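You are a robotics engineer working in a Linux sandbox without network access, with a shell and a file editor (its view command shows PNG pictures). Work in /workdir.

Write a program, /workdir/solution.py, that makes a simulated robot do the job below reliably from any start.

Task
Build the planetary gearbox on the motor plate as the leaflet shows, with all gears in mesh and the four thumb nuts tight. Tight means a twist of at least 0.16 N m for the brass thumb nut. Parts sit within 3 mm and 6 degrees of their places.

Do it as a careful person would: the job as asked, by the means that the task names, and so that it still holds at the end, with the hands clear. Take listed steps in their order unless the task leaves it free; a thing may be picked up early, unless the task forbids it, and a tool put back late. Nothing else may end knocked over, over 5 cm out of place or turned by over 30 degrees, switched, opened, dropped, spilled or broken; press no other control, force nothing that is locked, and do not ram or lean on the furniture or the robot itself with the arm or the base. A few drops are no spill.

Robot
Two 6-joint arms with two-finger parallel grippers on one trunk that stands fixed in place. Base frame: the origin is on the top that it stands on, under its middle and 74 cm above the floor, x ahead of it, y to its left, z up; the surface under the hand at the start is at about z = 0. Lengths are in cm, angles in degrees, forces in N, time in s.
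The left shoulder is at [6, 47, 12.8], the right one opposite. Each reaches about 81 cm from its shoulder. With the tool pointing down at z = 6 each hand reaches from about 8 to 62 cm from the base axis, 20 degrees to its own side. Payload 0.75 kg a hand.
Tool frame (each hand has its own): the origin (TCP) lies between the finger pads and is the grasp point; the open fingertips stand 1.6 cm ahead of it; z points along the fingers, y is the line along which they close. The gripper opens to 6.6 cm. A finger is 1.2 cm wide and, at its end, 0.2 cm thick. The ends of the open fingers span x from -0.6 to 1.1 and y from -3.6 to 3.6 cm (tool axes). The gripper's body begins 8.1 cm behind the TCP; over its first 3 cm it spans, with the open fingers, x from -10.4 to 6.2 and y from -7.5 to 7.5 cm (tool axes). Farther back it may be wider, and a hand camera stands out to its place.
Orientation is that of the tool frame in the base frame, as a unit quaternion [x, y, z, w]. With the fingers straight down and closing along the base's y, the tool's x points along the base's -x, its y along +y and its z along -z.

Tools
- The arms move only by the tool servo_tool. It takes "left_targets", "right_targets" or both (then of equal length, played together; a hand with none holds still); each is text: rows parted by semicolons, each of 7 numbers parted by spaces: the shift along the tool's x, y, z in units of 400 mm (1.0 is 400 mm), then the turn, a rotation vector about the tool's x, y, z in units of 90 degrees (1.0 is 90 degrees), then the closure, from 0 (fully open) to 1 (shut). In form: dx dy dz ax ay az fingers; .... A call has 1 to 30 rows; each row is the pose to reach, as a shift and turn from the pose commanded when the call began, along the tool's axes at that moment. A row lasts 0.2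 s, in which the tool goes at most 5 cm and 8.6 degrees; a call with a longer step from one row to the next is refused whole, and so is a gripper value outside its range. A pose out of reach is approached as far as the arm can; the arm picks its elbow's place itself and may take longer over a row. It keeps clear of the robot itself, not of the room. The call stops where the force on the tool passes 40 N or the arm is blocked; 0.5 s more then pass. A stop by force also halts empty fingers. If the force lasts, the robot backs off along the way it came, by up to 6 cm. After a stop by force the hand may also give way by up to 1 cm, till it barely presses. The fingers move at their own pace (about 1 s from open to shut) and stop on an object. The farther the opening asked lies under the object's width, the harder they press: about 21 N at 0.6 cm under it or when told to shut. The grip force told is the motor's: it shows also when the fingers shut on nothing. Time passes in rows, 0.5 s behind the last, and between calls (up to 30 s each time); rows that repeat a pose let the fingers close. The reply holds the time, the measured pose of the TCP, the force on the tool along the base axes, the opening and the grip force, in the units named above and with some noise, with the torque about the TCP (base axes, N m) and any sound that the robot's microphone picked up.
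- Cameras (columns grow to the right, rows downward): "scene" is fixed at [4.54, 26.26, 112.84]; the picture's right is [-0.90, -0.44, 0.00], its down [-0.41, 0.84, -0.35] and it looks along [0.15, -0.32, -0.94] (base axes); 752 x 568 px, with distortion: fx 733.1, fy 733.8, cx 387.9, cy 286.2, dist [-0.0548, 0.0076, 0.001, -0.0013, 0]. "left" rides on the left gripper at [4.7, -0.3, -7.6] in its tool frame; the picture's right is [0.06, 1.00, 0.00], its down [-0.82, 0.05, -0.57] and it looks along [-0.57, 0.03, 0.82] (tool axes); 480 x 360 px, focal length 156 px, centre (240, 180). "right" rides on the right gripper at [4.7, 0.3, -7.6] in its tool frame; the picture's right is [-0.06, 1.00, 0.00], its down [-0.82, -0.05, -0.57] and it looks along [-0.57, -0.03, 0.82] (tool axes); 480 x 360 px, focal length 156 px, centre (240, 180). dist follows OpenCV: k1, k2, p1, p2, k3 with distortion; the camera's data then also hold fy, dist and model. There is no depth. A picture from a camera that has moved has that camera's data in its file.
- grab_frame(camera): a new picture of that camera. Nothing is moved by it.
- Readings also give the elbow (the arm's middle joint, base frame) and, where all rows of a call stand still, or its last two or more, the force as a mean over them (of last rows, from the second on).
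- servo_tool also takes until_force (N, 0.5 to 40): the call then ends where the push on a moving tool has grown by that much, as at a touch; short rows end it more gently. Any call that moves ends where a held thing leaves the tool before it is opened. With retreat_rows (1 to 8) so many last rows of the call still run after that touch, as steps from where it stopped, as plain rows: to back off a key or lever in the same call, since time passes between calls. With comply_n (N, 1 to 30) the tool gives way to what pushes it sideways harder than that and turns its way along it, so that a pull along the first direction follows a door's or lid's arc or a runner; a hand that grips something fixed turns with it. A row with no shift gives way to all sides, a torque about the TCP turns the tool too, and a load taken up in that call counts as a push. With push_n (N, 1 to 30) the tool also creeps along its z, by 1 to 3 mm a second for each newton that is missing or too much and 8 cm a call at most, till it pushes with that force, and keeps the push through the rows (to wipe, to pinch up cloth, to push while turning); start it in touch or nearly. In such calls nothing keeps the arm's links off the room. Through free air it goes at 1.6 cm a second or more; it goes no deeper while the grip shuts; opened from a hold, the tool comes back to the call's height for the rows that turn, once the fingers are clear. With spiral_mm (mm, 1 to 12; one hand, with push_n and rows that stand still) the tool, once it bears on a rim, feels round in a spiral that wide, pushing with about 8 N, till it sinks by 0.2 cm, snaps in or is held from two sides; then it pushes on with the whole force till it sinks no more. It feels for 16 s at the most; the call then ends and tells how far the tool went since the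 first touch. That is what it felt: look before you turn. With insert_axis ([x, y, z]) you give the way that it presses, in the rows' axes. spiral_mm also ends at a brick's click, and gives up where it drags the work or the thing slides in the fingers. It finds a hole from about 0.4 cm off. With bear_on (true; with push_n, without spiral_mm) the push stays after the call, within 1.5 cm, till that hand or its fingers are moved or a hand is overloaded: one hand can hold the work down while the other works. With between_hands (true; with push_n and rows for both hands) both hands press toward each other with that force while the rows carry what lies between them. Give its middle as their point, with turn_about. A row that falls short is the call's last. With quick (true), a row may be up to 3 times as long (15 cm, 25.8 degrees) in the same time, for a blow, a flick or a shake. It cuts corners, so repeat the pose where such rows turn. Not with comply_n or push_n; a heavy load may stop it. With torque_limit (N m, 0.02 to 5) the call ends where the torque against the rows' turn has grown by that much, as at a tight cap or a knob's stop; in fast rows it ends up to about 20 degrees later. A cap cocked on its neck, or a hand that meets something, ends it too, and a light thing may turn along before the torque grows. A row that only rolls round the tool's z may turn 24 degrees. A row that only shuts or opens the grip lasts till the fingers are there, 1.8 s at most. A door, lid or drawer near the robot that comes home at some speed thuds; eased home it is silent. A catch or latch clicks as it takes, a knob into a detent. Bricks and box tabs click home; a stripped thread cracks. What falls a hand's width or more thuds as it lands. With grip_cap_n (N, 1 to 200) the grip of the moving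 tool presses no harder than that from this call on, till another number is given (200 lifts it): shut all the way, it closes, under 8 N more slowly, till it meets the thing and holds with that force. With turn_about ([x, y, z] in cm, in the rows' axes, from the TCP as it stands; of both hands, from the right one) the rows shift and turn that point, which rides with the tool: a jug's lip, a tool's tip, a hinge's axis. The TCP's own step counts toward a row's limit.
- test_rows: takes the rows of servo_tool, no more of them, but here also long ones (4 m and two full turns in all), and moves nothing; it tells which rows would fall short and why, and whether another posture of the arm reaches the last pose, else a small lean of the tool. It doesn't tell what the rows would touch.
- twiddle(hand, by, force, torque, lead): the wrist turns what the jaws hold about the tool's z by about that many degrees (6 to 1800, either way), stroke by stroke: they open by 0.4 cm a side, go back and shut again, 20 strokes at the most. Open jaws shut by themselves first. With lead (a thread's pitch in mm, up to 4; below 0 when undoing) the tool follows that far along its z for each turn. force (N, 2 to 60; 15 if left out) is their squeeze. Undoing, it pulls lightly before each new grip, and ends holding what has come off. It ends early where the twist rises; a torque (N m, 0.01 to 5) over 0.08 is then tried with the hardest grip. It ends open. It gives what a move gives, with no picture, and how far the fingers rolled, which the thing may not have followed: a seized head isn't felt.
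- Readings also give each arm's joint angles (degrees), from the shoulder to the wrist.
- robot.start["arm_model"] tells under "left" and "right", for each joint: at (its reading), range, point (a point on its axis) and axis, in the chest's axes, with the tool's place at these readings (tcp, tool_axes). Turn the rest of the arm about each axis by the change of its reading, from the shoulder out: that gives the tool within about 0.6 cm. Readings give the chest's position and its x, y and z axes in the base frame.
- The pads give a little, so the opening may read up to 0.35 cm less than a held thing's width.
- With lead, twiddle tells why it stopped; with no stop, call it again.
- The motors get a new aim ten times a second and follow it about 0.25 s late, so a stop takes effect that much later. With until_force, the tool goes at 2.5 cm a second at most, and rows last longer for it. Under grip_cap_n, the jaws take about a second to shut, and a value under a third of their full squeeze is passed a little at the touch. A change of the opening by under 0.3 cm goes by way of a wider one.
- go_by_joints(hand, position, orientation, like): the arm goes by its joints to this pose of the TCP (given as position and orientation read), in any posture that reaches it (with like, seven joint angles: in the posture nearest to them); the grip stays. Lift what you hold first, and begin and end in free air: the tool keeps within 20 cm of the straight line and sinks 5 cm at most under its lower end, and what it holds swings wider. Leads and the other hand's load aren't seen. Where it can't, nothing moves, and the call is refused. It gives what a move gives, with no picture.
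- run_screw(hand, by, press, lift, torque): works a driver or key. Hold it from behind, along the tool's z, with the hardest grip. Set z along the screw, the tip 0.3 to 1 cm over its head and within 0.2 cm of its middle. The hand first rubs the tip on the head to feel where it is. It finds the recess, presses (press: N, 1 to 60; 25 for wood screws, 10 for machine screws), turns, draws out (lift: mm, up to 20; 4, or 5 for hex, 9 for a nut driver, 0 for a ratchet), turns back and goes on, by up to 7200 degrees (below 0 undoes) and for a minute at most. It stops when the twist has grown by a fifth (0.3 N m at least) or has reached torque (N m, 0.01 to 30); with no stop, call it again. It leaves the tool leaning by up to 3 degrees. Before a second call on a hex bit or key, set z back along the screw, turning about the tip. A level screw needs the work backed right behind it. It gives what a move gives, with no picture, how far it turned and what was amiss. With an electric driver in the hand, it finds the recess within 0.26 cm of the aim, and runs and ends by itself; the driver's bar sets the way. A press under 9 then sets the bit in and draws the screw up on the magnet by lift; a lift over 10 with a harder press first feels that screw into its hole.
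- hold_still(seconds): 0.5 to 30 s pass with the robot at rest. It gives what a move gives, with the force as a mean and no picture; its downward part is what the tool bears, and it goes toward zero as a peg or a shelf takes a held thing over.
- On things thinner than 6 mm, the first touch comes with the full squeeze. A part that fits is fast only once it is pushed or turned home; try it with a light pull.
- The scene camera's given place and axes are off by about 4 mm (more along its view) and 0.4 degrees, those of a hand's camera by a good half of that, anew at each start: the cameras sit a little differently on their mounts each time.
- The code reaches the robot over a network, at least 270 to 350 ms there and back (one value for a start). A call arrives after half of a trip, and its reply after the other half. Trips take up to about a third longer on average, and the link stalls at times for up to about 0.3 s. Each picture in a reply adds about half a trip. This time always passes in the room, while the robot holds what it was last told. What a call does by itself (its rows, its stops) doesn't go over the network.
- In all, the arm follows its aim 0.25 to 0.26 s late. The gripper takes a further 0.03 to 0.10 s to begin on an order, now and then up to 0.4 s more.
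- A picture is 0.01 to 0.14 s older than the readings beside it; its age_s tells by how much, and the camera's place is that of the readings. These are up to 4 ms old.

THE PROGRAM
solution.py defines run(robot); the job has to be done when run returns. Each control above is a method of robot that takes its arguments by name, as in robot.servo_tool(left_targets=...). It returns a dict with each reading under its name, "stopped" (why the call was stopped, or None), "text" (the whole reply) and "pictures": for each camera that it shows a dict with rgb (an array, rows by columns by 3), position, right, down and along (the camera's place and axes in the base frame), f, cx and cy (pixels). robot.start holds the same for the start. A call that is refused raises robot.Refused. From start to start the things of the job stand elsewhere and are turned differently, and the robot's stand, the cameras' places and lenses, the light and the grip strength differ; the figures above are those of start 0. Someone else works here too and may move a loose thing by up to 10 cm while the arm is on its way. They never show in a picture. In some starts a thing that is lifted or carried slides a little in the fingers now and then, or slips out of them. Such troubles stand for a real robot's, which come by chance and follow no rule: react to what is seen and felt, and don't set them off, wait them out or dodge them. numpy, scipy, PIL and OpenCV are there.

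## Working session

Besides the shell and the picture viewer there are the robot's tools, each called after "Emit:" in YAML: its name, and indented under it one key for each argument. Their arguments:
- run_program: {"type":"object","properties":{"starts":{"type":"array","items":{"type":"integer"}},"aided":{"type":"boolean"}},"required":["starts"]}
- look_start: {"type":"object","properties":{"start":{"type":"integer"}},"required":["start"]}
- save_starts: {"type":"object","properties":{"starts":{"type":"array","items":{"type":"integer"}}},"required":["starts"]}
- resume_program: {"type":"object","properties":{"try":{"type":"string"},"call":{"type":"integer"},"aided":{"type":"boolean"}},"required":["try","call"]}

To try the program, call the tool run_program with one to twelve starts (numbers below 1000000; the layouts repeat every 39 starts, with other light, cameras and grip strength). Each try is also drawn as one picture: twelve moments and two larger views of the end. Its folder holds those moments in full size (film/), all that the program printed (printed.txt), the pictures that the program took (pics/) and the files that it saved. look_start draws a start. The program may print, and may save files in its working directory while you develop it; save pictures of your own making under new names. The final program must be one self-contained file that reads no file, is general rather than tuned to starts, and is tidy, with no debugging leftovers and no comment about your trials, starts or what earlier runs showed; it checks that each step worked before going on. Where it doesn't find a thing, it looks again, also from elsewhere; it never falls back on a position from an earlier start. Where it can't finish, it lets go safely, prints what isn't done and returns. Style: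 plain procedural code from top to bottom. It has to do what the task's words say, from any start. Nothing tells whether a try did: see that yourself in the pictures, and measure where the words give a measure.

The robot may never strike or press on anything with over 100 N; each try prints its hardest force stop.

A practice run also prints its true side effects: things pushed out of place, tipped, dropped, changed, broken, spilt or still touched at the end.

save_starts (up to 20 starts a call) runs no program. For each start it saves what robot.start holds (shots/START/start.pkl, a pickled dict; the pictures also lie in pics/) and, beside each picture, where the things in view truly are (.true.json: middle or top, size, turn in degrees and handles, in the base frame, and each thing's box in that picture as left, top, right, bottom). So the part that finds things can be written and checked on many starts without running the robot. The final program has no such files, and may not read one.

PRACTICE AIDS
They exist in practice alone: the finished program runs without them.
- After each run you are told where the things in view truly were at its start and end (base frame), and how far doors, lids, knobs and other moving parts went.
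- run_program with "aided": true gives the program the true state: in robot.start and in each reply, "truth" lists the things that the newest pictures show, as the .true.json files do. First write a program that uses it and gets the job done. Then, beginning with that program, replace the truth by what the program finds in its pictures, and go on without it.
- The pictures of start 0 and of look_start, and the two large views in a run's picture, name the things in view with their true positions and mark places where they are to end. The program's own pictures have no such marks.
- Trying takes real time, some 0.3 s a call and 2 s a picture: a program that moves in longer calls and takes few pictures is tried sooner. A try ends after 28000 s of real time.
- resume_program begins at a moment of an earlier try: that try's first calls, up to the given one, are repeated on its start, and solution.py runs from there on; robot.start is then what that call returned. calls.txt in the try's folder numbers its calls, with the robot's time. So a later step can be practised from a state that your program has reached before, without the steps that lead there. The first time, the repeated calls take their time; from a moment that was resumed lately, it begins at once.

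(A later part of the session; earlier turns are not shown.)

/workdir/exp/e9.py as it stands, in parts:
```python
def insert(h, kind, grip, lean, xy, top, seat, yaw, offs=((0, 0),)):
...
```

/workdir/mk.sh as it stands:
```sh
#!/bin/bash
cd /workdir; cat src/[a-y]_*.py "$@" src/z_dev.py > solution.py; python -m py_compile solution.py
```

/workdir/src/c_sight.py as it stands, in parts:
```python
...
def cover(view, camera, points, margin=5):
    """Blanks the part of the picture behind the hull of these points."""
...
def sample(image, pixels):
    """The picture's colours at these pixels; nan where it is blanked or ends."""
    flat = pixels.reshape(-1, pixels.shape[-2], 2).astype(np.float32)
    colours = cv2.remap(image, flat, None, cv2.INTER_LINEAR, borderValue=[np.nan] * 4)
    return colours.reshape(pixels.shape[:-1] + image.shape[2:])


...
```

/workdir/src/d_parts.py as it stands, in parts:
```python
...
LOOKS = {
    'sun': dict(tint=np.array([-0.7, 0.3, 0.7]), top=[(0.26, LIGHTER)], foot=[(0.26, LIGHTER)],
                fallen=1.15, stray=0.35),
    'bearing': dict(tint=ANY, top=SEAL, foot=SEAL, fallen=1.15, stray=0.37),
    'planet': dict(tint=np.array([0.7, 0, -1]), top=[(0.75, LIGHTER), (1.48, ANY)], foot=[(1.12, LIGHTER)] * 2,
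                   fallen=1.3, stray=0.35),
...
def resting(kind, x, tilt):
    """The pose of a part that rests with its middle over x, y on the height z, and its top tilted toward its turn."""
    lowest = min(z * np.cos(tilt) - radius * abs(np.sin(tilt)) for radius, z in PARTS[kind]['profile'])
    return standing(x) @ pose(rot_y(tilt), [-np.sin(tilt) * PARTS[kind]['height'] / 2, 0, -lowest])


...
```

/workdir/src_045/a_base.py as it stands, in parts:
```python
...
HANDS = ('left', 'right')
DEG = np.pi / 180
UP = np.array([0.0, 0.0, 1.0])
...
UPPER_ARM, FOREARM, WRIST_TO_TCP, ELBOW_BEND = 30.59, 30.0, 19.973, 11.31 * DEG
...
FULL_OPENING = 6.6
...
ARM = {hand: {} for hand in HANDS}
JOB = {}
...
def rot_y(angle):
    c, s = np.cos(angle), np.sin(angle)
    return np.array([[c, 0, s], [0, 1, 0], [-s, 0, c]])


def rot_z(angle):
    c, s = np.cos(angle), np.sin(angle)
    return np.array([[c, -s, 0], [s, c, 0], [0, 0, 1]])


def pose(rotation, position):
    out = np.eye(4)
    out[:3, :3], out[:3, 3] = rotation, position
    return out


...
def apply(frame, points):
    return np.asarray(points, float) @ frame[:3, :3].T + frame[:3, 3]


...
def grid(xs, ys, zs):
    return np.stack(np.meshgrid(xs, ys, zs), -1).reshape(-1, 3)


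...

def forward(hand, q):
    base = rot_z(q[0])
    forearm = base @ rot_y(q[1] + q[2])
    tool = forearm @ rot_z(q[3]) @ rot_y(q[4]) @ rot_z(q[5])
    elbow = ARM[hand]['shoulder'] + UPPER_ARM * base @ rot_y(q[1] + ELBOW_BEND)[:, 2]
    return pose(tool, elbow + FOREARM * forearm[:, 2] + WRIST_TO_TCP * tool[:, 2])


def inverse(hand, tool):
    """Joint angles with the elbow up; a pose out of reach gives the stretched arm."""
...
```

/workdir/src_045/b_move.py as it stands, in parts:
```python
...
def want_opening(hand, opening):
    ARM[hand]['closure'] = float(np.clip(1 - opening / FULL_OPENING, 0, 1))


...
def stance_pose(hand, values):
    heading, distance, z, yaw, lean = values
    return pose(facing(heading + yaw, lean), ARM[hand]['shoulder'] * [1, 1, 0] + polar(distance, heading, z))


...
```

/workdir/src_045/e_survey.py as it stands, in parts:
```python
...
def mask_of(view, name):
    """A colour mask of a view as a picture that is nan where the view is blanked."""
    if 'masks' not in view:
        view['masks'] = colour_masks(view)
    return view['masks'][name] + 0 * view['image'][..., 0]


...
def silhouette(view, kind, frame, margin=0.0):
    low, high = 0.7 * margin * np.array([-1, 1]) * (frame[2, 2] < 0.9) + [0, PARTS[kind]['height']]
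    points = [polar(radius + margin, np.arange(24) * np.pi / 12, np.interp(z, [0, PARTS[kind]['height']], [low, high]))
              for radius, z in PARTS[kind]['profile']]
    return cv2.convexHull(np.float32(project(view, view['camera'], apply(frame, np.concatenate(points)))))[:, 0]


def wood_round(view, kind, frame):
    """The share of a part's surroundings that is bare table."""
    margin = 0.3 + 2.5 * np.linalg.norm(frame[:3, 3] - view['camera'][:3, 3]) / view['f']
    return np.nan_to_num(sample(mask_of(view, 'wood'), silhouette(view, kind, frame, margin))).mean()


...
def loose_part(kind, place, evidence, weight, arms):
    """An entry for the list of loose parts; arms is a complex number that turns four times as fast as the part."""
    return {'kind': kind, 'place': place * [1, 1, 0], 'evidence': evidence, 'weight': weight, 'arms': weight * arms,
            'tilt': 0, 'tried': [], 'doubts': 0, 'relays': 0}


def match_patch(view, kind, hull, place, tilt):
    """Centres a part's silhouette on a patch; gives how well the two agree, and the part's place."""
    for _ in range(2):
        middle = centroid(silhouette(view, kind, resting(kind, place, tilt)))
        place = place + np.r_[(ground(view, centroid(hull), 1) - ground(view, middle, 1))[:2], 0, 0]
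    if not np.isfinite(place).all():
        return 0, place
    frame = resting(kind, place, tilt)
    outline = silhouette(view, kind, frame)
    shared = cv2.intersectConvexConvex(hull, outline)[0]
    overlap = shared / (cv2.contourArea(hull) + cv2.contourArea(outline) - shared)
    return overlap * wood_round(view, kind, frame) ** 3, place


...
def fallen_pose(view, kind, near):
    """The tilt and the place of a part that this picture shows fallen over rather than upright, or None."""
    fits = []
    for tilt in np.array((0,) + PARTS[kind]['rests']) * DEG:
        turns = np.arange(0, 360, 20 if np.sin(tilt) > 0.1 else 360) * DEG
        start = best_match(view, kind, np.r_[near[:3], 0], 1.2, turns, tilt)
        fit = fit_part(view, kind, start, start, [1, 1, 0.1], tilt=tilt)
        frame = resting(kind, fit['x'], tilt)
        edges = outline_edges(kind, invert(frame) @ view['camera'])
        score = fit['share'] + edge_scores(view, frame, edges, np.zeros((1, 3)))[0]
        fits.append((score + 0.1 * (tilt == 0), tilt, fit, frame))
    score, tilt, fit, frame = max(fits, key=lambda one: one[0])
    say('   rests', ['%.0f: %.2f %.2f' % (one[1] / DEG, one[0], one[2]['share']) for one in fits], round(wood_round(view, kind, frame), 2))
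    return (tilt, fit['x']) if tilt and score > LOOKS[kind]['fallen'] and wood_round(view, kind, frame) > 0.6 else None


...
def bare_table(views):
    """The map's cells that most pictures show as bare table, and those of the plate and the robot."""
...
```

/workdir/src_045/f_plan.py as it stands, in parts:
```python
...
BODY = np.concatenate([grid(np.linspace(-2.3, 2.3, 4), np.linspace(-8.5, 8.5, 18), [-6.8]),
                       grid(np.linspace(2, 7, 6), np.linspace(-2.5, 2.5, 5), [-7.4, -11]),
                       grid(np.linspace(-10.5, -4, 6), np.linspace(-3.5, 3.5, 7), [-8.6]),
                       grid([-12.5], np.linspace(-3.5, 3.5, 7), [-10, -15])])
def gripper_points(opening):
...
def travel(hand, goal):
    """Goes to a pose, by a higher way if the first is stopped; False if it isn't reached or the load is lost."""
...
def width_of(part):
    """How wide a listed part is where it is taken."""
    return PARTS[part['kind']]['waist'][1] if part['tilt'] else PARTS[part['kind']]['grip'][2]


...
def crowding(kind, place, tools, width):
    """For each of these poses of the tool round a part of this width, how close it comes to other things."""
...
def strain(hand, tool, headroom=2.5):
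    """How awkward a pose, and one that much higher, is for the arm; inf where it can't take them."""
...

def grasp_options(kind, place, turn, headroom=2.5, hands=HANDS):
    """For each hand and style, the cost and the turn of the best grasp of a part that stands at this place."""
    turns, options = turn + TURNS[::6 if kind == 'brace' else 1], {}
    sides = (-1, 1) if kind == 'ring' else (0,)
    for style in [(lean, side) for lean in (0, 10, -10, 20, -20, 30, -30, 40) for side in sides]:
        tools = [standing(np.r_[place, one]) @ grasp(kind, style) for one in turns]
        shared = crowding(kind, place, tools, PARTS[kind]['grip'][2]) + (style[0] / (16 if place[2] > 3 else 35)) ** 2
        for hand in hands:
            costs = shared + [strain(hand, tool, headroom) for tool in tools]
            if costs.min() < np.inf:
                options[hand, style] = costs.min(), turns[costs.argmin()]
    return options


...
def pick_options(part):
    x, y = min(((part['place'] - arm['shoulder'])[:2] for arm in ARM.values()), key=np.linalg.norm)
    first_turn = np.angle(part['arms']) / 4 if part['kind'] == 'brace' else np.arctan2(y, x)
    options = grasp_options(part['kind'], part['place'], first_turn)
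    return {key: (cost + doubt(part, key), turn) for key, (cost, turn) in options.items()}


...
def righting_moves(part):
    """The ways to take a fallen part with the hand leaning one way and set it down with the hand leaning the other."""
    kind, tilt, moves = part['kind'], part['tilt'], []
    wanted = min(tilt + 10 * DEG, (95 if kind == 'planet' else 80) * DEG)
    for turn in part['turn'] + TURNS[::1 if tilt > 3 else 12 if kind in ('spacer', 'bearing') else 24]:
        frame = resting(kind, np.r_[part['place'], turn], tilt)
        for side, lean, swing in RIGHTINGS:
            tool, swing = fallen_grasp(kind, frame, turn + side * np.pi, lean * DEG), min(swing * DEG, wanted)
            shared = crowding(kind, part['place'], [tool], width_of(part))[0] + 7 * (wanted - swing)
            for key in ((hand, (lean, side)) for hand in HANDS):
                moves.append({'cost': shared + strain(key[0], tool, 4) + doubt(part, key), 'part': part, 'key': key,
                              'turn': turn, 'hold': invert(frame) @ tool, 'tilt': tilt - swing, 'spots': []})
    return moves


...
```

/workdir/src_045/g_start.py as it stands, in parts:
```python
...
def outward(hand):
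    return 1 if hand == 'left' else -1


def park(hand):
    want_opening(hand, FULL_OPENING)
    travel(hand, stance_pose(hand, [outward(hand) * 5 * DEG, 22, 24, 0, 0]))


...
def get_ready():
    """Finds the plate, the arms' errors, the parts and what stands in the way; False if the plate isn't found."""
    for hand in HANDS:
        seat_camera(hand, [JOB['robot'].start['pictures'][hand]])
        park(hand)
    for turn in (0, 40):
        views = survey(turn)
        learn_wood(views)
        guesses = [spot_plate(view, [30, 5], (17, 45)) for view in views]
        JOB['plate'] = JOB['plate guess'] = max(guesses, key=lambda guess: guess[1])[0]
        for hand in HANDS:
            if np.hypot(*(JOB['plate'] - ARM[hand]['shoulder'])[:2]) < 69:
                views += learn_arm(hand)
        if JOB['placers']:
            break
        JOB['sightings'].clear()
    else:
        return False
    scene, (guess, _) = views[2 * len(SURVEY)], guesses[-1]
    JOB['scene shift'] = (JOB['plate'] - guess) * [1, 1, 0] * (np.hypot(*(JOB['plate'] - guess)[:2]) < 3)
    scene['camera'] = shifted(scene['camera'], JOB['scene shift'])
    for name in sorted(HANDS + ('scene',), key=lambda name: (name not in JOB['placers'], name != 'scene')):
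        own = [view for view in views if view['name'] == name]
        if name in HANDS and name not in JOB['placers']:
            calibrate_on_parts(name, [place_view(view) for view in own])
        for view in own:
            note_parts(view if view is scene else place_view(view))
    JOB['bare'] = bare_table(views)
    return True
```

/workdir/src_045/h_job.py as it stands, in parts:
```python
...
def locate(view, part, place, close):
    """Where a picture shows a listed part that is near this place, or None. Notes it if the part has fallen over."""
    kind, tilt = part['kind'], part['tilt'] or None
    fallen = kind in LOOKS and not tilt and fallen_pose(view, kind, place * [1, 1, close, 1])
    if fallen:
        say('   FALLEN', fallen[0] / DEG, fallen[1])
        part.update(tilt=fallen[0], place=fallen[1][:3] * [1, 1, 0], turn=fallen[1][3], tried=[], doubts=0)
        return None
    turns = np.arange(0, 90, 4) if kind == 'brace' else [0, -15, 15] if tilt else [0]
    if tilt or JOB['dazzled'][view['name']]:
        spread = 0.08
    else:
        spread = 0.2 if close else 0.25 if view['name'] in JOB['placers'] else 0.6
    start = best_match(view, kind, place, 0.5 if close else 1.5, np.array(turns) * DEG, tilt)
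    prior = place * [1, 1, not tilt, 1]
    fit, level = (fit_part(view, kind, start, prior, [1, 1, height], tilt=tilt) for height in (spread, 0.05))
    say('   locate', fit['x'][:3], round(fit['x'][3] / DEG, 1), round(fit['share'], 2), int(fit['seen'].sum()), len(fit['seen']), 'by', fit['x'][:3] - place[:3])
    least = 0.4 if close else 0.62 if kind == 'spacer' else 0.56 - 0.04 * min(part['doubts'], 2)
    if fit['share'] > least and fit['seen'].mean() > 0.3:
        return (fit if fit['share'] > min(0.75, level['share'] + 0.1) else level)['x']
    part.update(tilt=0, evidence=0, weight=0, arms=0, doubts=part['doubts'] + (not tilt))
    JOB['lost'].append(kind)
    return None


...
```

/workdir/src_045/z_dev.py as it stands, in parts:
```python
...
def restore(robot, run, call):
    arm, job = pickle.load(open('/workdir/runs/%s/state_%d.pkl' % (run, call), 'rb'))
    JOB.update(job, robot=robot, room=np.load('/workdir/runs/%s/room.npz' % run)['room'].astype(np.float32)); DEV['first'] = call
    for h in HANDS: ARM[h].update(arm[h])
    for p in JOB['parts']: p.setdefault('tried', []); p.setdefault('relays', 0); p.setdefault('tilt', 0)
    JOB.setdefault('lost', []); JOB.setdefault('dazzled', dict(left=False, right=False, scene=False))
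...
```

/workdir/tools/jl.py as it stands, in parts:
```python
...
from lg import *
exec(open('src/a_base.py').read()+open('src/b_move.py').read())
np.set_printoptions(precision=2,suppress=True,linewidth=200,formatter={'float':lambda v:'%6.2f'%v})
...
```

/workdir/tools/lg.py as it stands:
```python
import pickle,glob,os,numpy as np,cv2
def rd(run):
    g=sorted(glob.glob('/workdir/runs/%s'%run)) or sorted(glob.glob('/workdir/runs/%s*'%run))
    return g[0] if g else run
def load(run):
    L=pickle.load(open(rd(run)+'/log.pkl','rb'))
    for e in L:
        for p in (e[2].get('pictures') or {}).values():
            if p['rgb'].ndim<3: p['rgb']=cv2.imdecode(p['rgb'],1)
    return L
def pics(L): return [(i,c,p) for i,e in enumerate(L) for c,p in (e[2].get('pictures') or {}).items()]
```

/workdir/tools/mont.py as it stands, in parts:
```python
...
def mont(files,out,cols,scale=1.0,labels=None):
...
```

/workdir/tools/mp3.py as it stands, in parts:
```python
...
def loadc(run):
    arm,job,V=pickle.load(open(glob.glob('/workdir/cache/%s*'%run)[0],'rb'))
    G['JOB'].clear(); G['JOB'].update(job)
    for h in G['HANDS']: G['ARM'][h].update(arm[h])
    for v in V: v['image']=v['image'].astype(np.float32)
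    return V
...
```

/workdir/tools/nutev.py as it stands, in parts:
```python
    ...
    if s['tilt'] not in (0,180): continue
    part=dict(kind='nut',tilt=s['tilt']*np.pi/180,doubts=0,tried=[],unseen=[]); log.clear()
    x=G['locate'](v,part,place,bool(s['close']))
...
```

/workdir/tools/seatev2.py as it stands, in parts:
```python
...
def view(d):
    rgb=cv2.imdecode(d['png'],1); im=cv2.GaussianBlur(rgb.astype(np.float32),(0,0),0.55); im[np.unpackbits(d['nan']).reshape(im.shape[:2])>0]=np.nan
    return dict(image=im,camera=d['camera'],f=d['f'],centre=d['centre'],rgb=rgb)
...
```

```bash
cd /workdir && grep -n "wood_round" src/*.py | cut -c1-150; python - <<'E'
import sys,re; sys.path.insert(0,'/tmp'); from ed import sub
sub('e_survey.py','''def wood_round(view, kind, frame):
    """The share of a part's surroundings that is bare table."""
    margin = 0.3 + 2.5 * np.linalg.norm(frame[:3, 3] - view['camera'][:3, 3]) / view['f']
    return np.nan_to_num(sample(mask_of(view, 'wood'), silhouette(view, kind, frame, margin))).mean()
''','''def share_round(view, kind, frame, colour='wood'):
    """The share of a part's surroundings that has this colour."""
    margin = 0.3 + 2.5 * np.linalg.norm(frame[:3, 3] - view['camera'][:3, 3]) / view['f']
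    return np.nan_to_num(sample(mask_of(view, colour), silhouette(view, kind, frame, margin))).mean()


def too_large(view, kind, frame):
    """Whether what is taken for a nut is only a piece of some larger yellow thing."""
    return kind == 'nut' and share_round(view, kind, frame, 'nut') > 0.11
''')
sub('e_survey.py',"overlap * wood_round(","overlap * share_round(")
sub('e_survey.py',"round(wood_round(","round(share_round(")
sub('e_survey.py',"""    return (tilt, fit['x']) if tilt and score > LOOKS[kind]['fallen'] and wood_round(view, kind, frame) > 0.6 else None
""","""    alone = share_round(view, kind, frame) > 0.6 and not too_large(view, kind, frame)
    return (tilt, fit['x']) if tilt and alone and score > LOOKS[kind]['fallen'] else None
""")
sub('e_survey.py',"'tilt': 0, 'tried': [], 'doubts': 0, 'relays': 0}","'tilt': 0, 'tried': [], 'blind sides': [], 'doubts': 0, 'relays': 0}")
sub('h_job.py',"""    if fit['share'] > least and fit['seen'].mean() > 0.3:
""","""    if fit['share'] > least and fit['seen'].mean() > 0.3 and not too_large(view, kind, resting(kind, level['x'], tilt or 0)):
""")
sub('h_job.py',"""    JOB['lost'].append(kind)
    return None
""","""    part['blind sides'].append(view['tool'][:3, 1])
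    JOB['lost'].append(kind)
    return None
""")
sub('f_plan.py','''def grasp_options(kind, place, turn, headroom=2.5, hands=HANDS):''','''def blindness(tools, blind_sides):
    """For each of these poses, the cost of looking at a part from a side from which it wasn't recognised before."""
    return sum(3 * np.maximum(np.array(tools)[:, :3, 1] @ side, 0) for side in blind_sides)


def grasp_options(kind, place, turn, headroom=2.5, hands=HANDS, blind_sides=()):''')
sub('f_plan.py',"""            costs = shared + [strain(hand, tool, headroom) for tool in tools]
""","""            costs = shared + blindness(tools, blind_sides) + [strain(hand, tool, headroom) for tool in tools]
""")
sub('f_plan.py',"grasp_options(part['kind'], part['place'], first_turn)","grasp_options(part['kind'], part['place'], first_turn, blind_sides=part['blind sides'])")
sub('f_plan.py',"""            shared = crowding(kind, part['place'], [tool], width_of(part))[0] + 7 * (wanted - swing)
""","""            shared = (crowding(kind, part['place'], [tool], width_of(part)) + blindness([tool], part['blind sides']))[0]
            shared += 7 * (wanted - swing)
""")
sub('a_base.py','''def forward(hand, q):
    base = rot_z(q[0])
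    forearm = base @ rot_y(q[1] + q[2])
    tool = forearm @ rot_z(q[3]) @ rot_y(q[4]) @ rot_z(q[5])
    elbow = ARM[hand]['shoulder'] + UPPER_ARM * base @ rot_y(q[1] + ELBOW_BEND)[:, 2]
    return pose(tool, elbow + FOREARM * forearm[:, 2] + WRIST_TO_TCP * tool[:, 2])
''','''def elbow_of(hand, q):
    return ARM[hand]['shoulder'] + UPPER_ARM * rot_z(q[0]) @ rot_y(q[1] + ELBOW_BEND)[:, 2]


def forward(hand, q):
    forearm = rot_z(q[0]) @ rot_y(q[1] + q[2])
    tool = forearm @ rot_z(q[3]) @ rot_y(q[4]) @ rot_z(q[5])
    return pose(tool, elbow_of(hand, q) + FOREARM * forearm[:, 2] + WRIST_TO_TCP * tool[:, 2])
''')
sub('g_start.py','''def park(hand):
    want_opening(hand, FULL_OPENING)
    travel(hand, stance_pose(hand, [outward(hand) * 5 * DEG, 22, 24, 0, 0]))
''','''def parking(hand):
    return stance_pose(hand, [outward(hand) * 5 * DEG, 22, 24, 0, 0])


def park(hand):
    want_opening(hand, FULL_OPENING)
    travel(hand, parking(hand))


def blank_arms(view, tools):
    """Blanks the arms, with their tools at these poses, in a picture of the scene camera."""
    for hand, tool in zip(HANDS, tools):
        joints = [ARM[hand]['shoulder'], elbow_of(hand, inverse(hand, tool)), apply(tool, -UP * WRIST_TO_TCP)]
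        for link in (joints[:2], joints[1:]):
            cover(view, view['camera'], np.concatenate([joint + grid([-6, 6], [-6, 6], [-6, 6]) for joint in link]))
        cover(view, view['camera'], apply(tool, np.r_[gripper_points(FULL_OPENING), BODY - 8 * UP]), 15)
    return view
''')
E
ls cache | tr '\n' ' '; python tools/mpc.py 046_start132 046_start140
```

```text
src/e_survey.py:87:def wood_round(view, kind, frame):
src/e_survey.py:115:    return overlap * wood_round(view, kind, frame) ** 3, place
src/e_survey.py:156:    say('   rests', ['%.0f: %.2f %.2f' % (one[1] / DEG, one[0], one[2]['share']) for one in fits], round(wood_round(view, kind, fr
src/e_survey.py:157:    return (tilt, fit['x']) if tilt and score > LOOKS[kind]['fallen'] and wood_round(view, kind, frame) > 0.6 else None
037_start10.pkl 037_start12.pkl 037_start13.pkl 037_start14.pkl 037_start15.pkl 037_start16.pkl 037_start17.pkl 037_start18.pkl 037_start4.pkl 037_start5.pkl 037_start8.pkl 037_start9.pkl 042_start19.pkl 042_start20.pkl 042_start21.pkl 042_start23.pkl 042_start24.pkl 042_start25.pkl 042_start26.pkl 042_start27.pkl 042_start28.pkl 043_start110.pkl 043_start111.pkl 043_start112.pkl 043_start113.pkl 043_start114.pkl 043_start115.pkl 043_start116.pkl 043_start117.pkl 043_start118.pkl 043_start119.pkl 043_start120.pkl 043_start121.pkl 046_start132 26
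046_start140 26
```

```bash
cd /workdir && cat > tools/mp4.py <<'E'
"""maps with the arms blanked, full width: mp4.py cols run..."""
import sys,re; sys.path.insert(0,'/workdir/tools')
import mp3
from ds import *
G=mp3.G; ims=[];lab=[]
def small(G):
    hh=(G['JOB']['room']<0).sum(0)[30:150]
    col=cv2.applyColorMap(np.uint8(hh*10),cv2.COLORMAP_JET); col[hh==0]=255
    return col[::-1,::-1].copy()
for run in sys.argv[1:]:
    V=mp3.loadc(run); G['JOB']['dazzled']={}; G['learn_wood'](V[:21]); row=[]
    sc=[v for v in V if v['name']=='scene'][-1]
    st=pickle.load(open(rd(run)+'/log.pkl','rb'))[0][2]
    for mode in range(3):
        W=V
        if mode==1: G['blank_arms'](sc,[G['parking'](h) for h in G['HANDS']])
        if mode==2:
            f=G['plain_view']('scene',st['pictures']['scene']); f['camera']=sc['camera']
            W=V+[G['blank_arms'](f,[G['read_pose'](st,h) for h in G['HANDS']])]
        G['JOB']['bare']=G['bare_table'](W); G['map_table'](); ims.append(small(G)); lab.append(run)
cv2.imwrite('/workdir/view/b.png',np.hstack([np.nan_to_num(x['image'],nan=0)[...,::-1] for x in (sc,f)]).astype(np.uint8))
mont(ims,'/workdir/view/a.png',3,1,lab)
E
rm -f view/a.png view/b.png; python tools/mp4.py $(ls cache | sed 's/.pkl//' | grep -E "^04[46]" | head -11) 046_start132
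```

```text
(no output)
```

View /workdir/view/a.png

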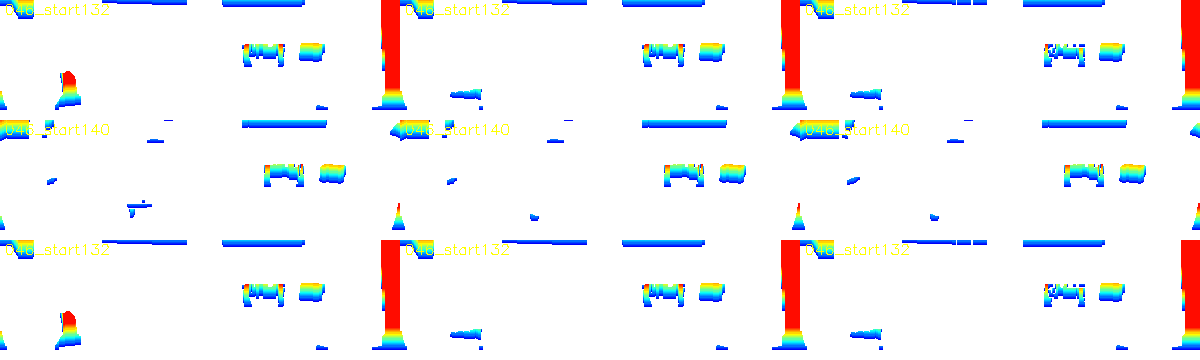

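View /workdir/view/b.png

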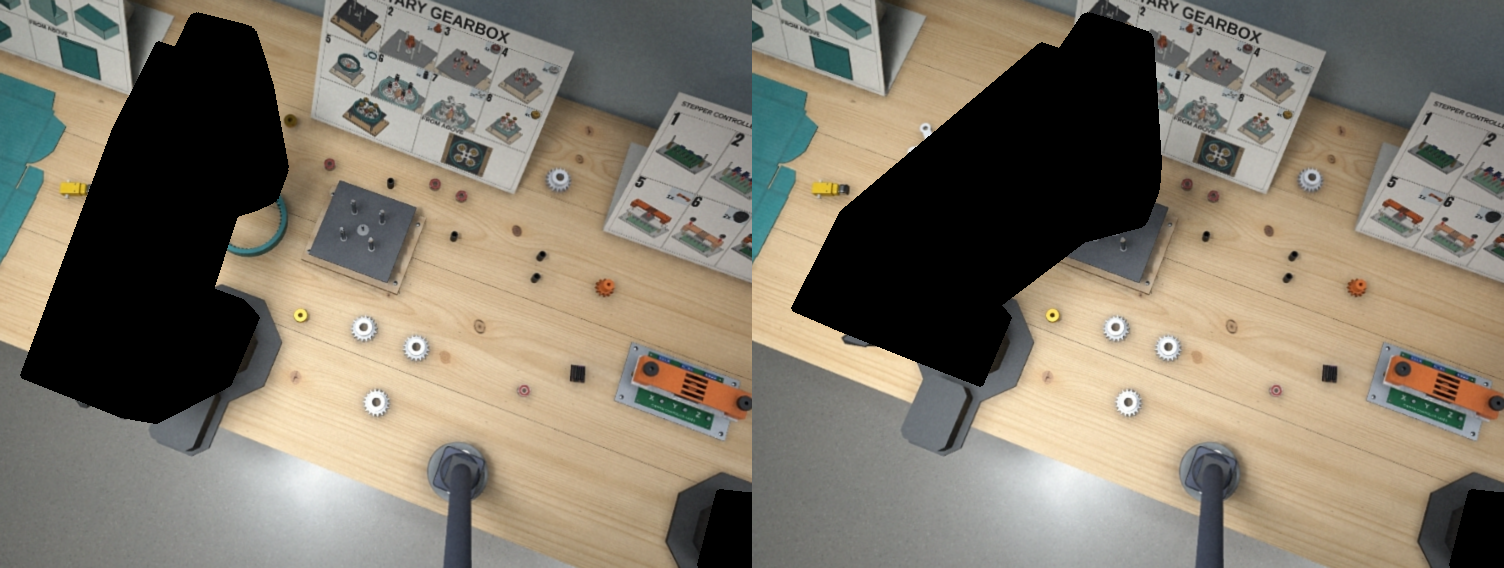

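```bash
cd /workdir && python - <<'E'
import sys,re; sys.path.insert(0,'/tmp'); from ed import sub
sub('g_start.py','''def blank_arms(view, tools):
    """Blanks the arms, with their tools at these poses, in a picture of the scene camera."""
    for hand, tool in zip(HANDS, tools):
        joints = [ARM[hand]['shoulder'], elbow_of(hand, inverse(hand, tool)), apply(tool, -UP * WRIST_TO_TCP)]
        for link in (joints[:2], joints[1:]):
            cover(view, view['camera'], np.concatenate([joint + grid([-6, 6], [-6, 6], [-6, 6]) for joint in link]))
        cover(view, view['camera'], apply(tool, np.r_[gripper_points(FULL_OPENING), BODY - 8 * UP]), 15)
    return view
''','''def blank_arms(view):
    """Blanks the parked arms in a picture of the scene camera."""
    for hand in HANDS:
        tool = parking(hand)
        joints = [ARM[hand]['shoulder'], elbow_of(hand, inverse(hand, tool)), apply(tool, -UP * WRIST_TO_TCP)]
        for link in (joints[:2], joints[1:]):
            cover(view, view['camera'], np.concatenate([joint + grid([-5, 5], [-5, 5], [-5, 5]) for joint in link]))
        cover(view, view['camera'], apply(tool, np.r_[gripper_points(FULL_OPENING), BODY - 8 * UP]))
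''')
sub('g_start.py',"    JOB['bare'] = bare_table(views)\n","    blank_arms(scene)\n    JOB['bare'] = bare_table(views)\n")
E
cat > tools/mp4.py <<'E'
"""maps without and with the arms blanked: mp4.py run..."""
import sys,re; sys.path.insert(0,'/workdir/tools')
import mp3
from ds import *
G=mp3.G; ims=[];lab=[]
def small(G):
    hh=(G['JOB']['room']<0).sum(0)[36:170,:340][:,20:] if 0 else (G['JOB']['room']<0).sum(0)[36:170,200:]
    col=cv2.applyColorMap(np.uint8(hh*10),cv2.COLORMAP_JET); col[hh==0]=255; col[:,0]=0; col[0]=0
    return col[::-1,::-1].copy()
for run in sys.argv[1:]:
    V=mp3.loadc(run); G['JOB']['dazzled']={}; G['learn_wood'](V[:21]); row=[]
    sc=[v for v in V if v['name']=='scene'][-1]
    for mode in range(2):
        if mode==1: G['blank_arms'](sc)
        G['JOB']['bare']=G['bare_table'](V); G['map_table'](); ims.append(small(G)); lab.append(run[-3:] if mode else '')
        if run=='046_start132' and mode:
            for p in G['candidates']('nut'):
                p['blind sides']=[]; o=G['pick_options'](p); print(p['place'],{k[1][0]:round(float(v[0]),1) for k,v in o.items()})
mont(ims,'/workdir/view/a.png',8,1,lab)
E
rm -f view/a.png; python tools/mp4.py $(ls cache | sed 's/.pkl//' | tail -32)
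```

```text
[15.81 35.04  0.  ] {0: 0.1, 10: 13.0, -10: 0.1, 20: 1.6, -20: 0.3, 30: 2.0, -30: 0.7, 40: 2.5}
[50.63 51.74  0.  ] {0: 1.8, 10: 0.5, -10: 0.5, 20: 0.4, -20: 0.6, 30: 0.7, -30: 0.9, 40: 1.7}
[20.96 68.9   0.  ] {0: 2.0, 10: 2.1, -10: 2.1, 20: 2.4, -20: 2.3, 30: 3.2, -30: 2.7, 40: 4.1}
[13.9  57.45  0.  ] {0: 92.8, 10: 99.1, -10: 55.6, 20: 46.9, -20: 36.6, 30: 17.0, -30: 14.3, 40: 21.3}
[23.17 85.1   0.  ] {0: 2.0, 10: 2.1, -10: 2.1, 20: 2.3, -20: 2.3, 30: 2.7, -30: 2.7, 40: 3.8}
```

View /workdir/view/a.png

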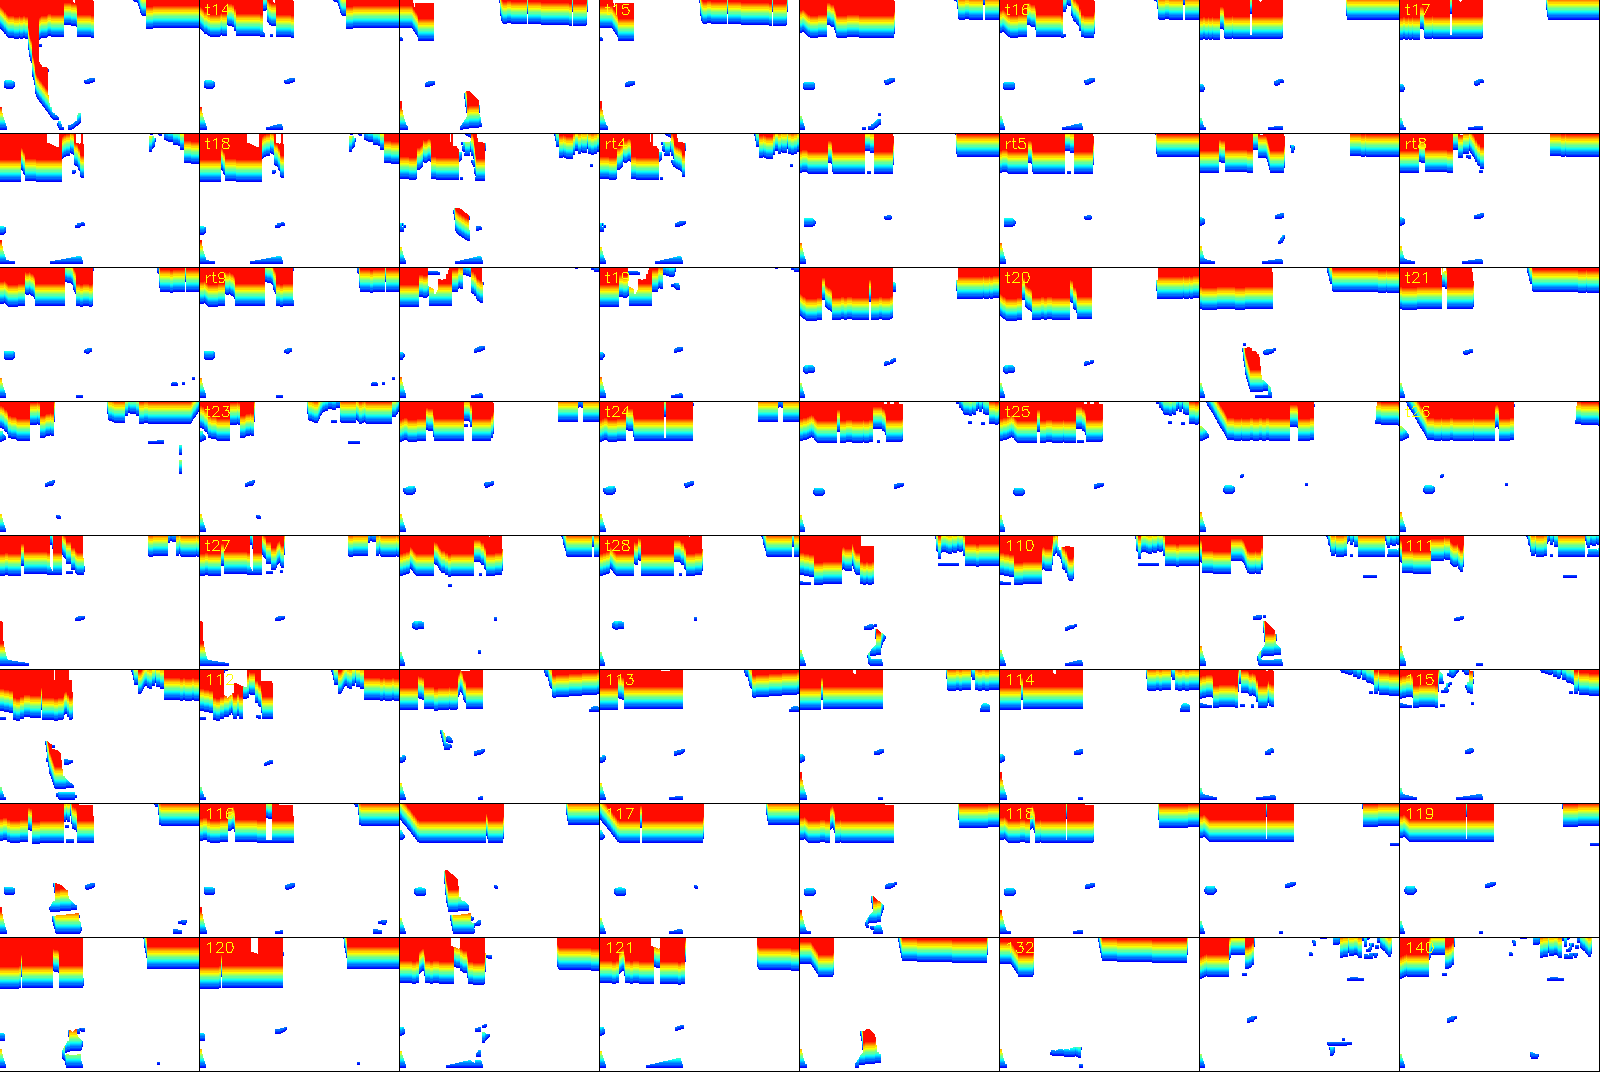

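```bash
cd /workdir && python - <<'E'
import sys,re; sys.path.insert(0,'/tmp'); from ed import sub
sub('h_job.py',"""    if fit['share'] > least and fit['seen'].mean() > 0.3 and not too_large(view, kind, resting(kind, level['x'], tilt or 0)):
""","""    frame = resting(kind, level['x'], part['tilt'])
    if fit['share'] > least and fit['seen'].mean() > 0.3 and not too_large(view, kind, frame):
""")
sub('z_dev.py',"p.setdefault('tilt', 0)","p.setdefault('tilt', 0); p.setdefault('blind sides', [])")
E
./final.sh && python tools/lint.py; sed -i "s/tried=\[\],unseen=\[\])/tried=[],**{'blind sides':[]})/" tools/nutev.py; python tools/nutev.py 40 | cut -c1-110 | tail -22; ./mk.sh exp/full.py
```

```text
1884 solution.py
keys once ['down', 'along', 'point', 'chest position', 'stopped', 'out of reach', 'rgb', 'cx', 'cy', 'fy', 's view where the arm', 's edges lie on the picture', 's pose in the tool', 'ij', 's frame the gearbox doesn', 't there as listed or isn', 's foot is off its seat', 'torque']
long []
045_start140 838 f 180 true 180 -> 180 [-0.03  0.29 -0.1 ] 0.77 was 0 []
042_start25 711 f 0 true None -> 0 None 0.61 was 0.55 ["['0: 0.76 0.36', '57: 0.64 0.38', '90: 0.89 0.51', '18
042_start25 720 f 0 true None -> 0 None 0.55 was 0.49 ["['0: 0.62 0.28', '57: 0.66 0.34', '90: 0.85 0.49', '18
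042_start25 794 f 0 true None -> 0 None 0.6 was 0.56 ["['0: 0.76 0.36', '57: 0.67 0.36', '90: 0.84 0.48', '180
042_start25 803 f 0 true None -> 0 None 0.38 was 0.43 ["['0: 0.84 0.36', '57: 0.75 0.37', '90: 0.79 0.38', '18
042_start25 877 f 0 true None -> 0 None 0.48 was 0.46 ["['0: 0.66 0.30', '57: 0.77 0.44', '90: 0.72 0.42', '18
042_start26 1035 f 0 true None -> 0 None 0.52 was 0.52 ["['0: 0.80 0.39', '57: 0.76 0.40', '90: 0.86 0.49', '1
042_start27 1060 f 0 true None -> 0 None 0.37 was 0.38 ["['0: 0.78 0.35', '57: 0.56 0.30', '90: 0.89 0.53', '1
042_start27 1214 f 0 true None -> 0 None 0.39 was 0.45 ["['0: 0.74 0.30', '57: 0.65 0.37', '90: 0.80 0.44', '1
043_start120 863 f 0 true 0 -> 0 [-0.4   0.68 -0.06] 0.88 was 0.33 ["['0: 1.59 0.85', '57: 0.76 0.38', '90: 0.
043_start120 916 f 0 true None -> 0 None 0.42 was 0.41 ["['0: 0.62 0.26', '57: 0.63 0.33', '90: 0.48 0.26', '1
046_start132 501 f 0 true None -> 0 [-0.66 -0.31  0.37] 0.83 was 0.46 ["['0: 1.62 0.84', '57: 0.82 0.40', '90:
046_start132 511 f 0 true None -> 0 None 0.28 was 0.32 ["['0: 0.76 0.33', '57: 0.77 0.40', '90: 0.67 0.28', '1
046_start132 563 f 0 true 0 -> 0 [-0.6  -0.36  0.47] 0.72 was 0.42 ["['0: 1.44 0.75', '57: 0.92 0.54', '90: 0.
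046_start132 573 f 0 true None -> 0 None 0.36 was 0.34 ["['0: 0.77 0.34', '57: 0.78 0.40', '90: 0.57 0.31', '1
046_start132 582 f 0 true None -> 0 None 0.31 was 0.34 ["['0: 0.84 0.35', '57: 0.72 0.36', '90: 0.99 0.51', '1
046_start132 591 f 0 true None -> 0 None 0.35 was 0.36 ["['0: 0.82 0.33', '57: 0.70 0.33', '90: 0.90 0.44', '1
046_start132 686 f 0 true 0 -> 0 [-0.63 -0.33  0.49] 0.96 was 0.53 ["['0: 1.80 0.94', '57: 0.94 0.51', '90: 0.
046_start132 688 c 0 true 0 -> 0 [-0.75 -0.06  0.27] 0.83 was 0.21 ["['0: 1.78 0.97', '57: 0.83 0.47', '90: 0.
046_start132 700 f 0 true None -> 0 None 0.32 was 0.32 ["['0: 0.62 0.24', '57: 0.69 0.35', '90: 0.83 0.42', '1
046_start132 709 f 0 true None -> 0 None 0.38 was 0.36 ["['0: 0.83 0.33', '57: 0.73 0.33', '90: 0.90 0.47', '1
92 found 63 median share 0.81 p5 0.68 rms change [0.18 0.11 0.13]
```

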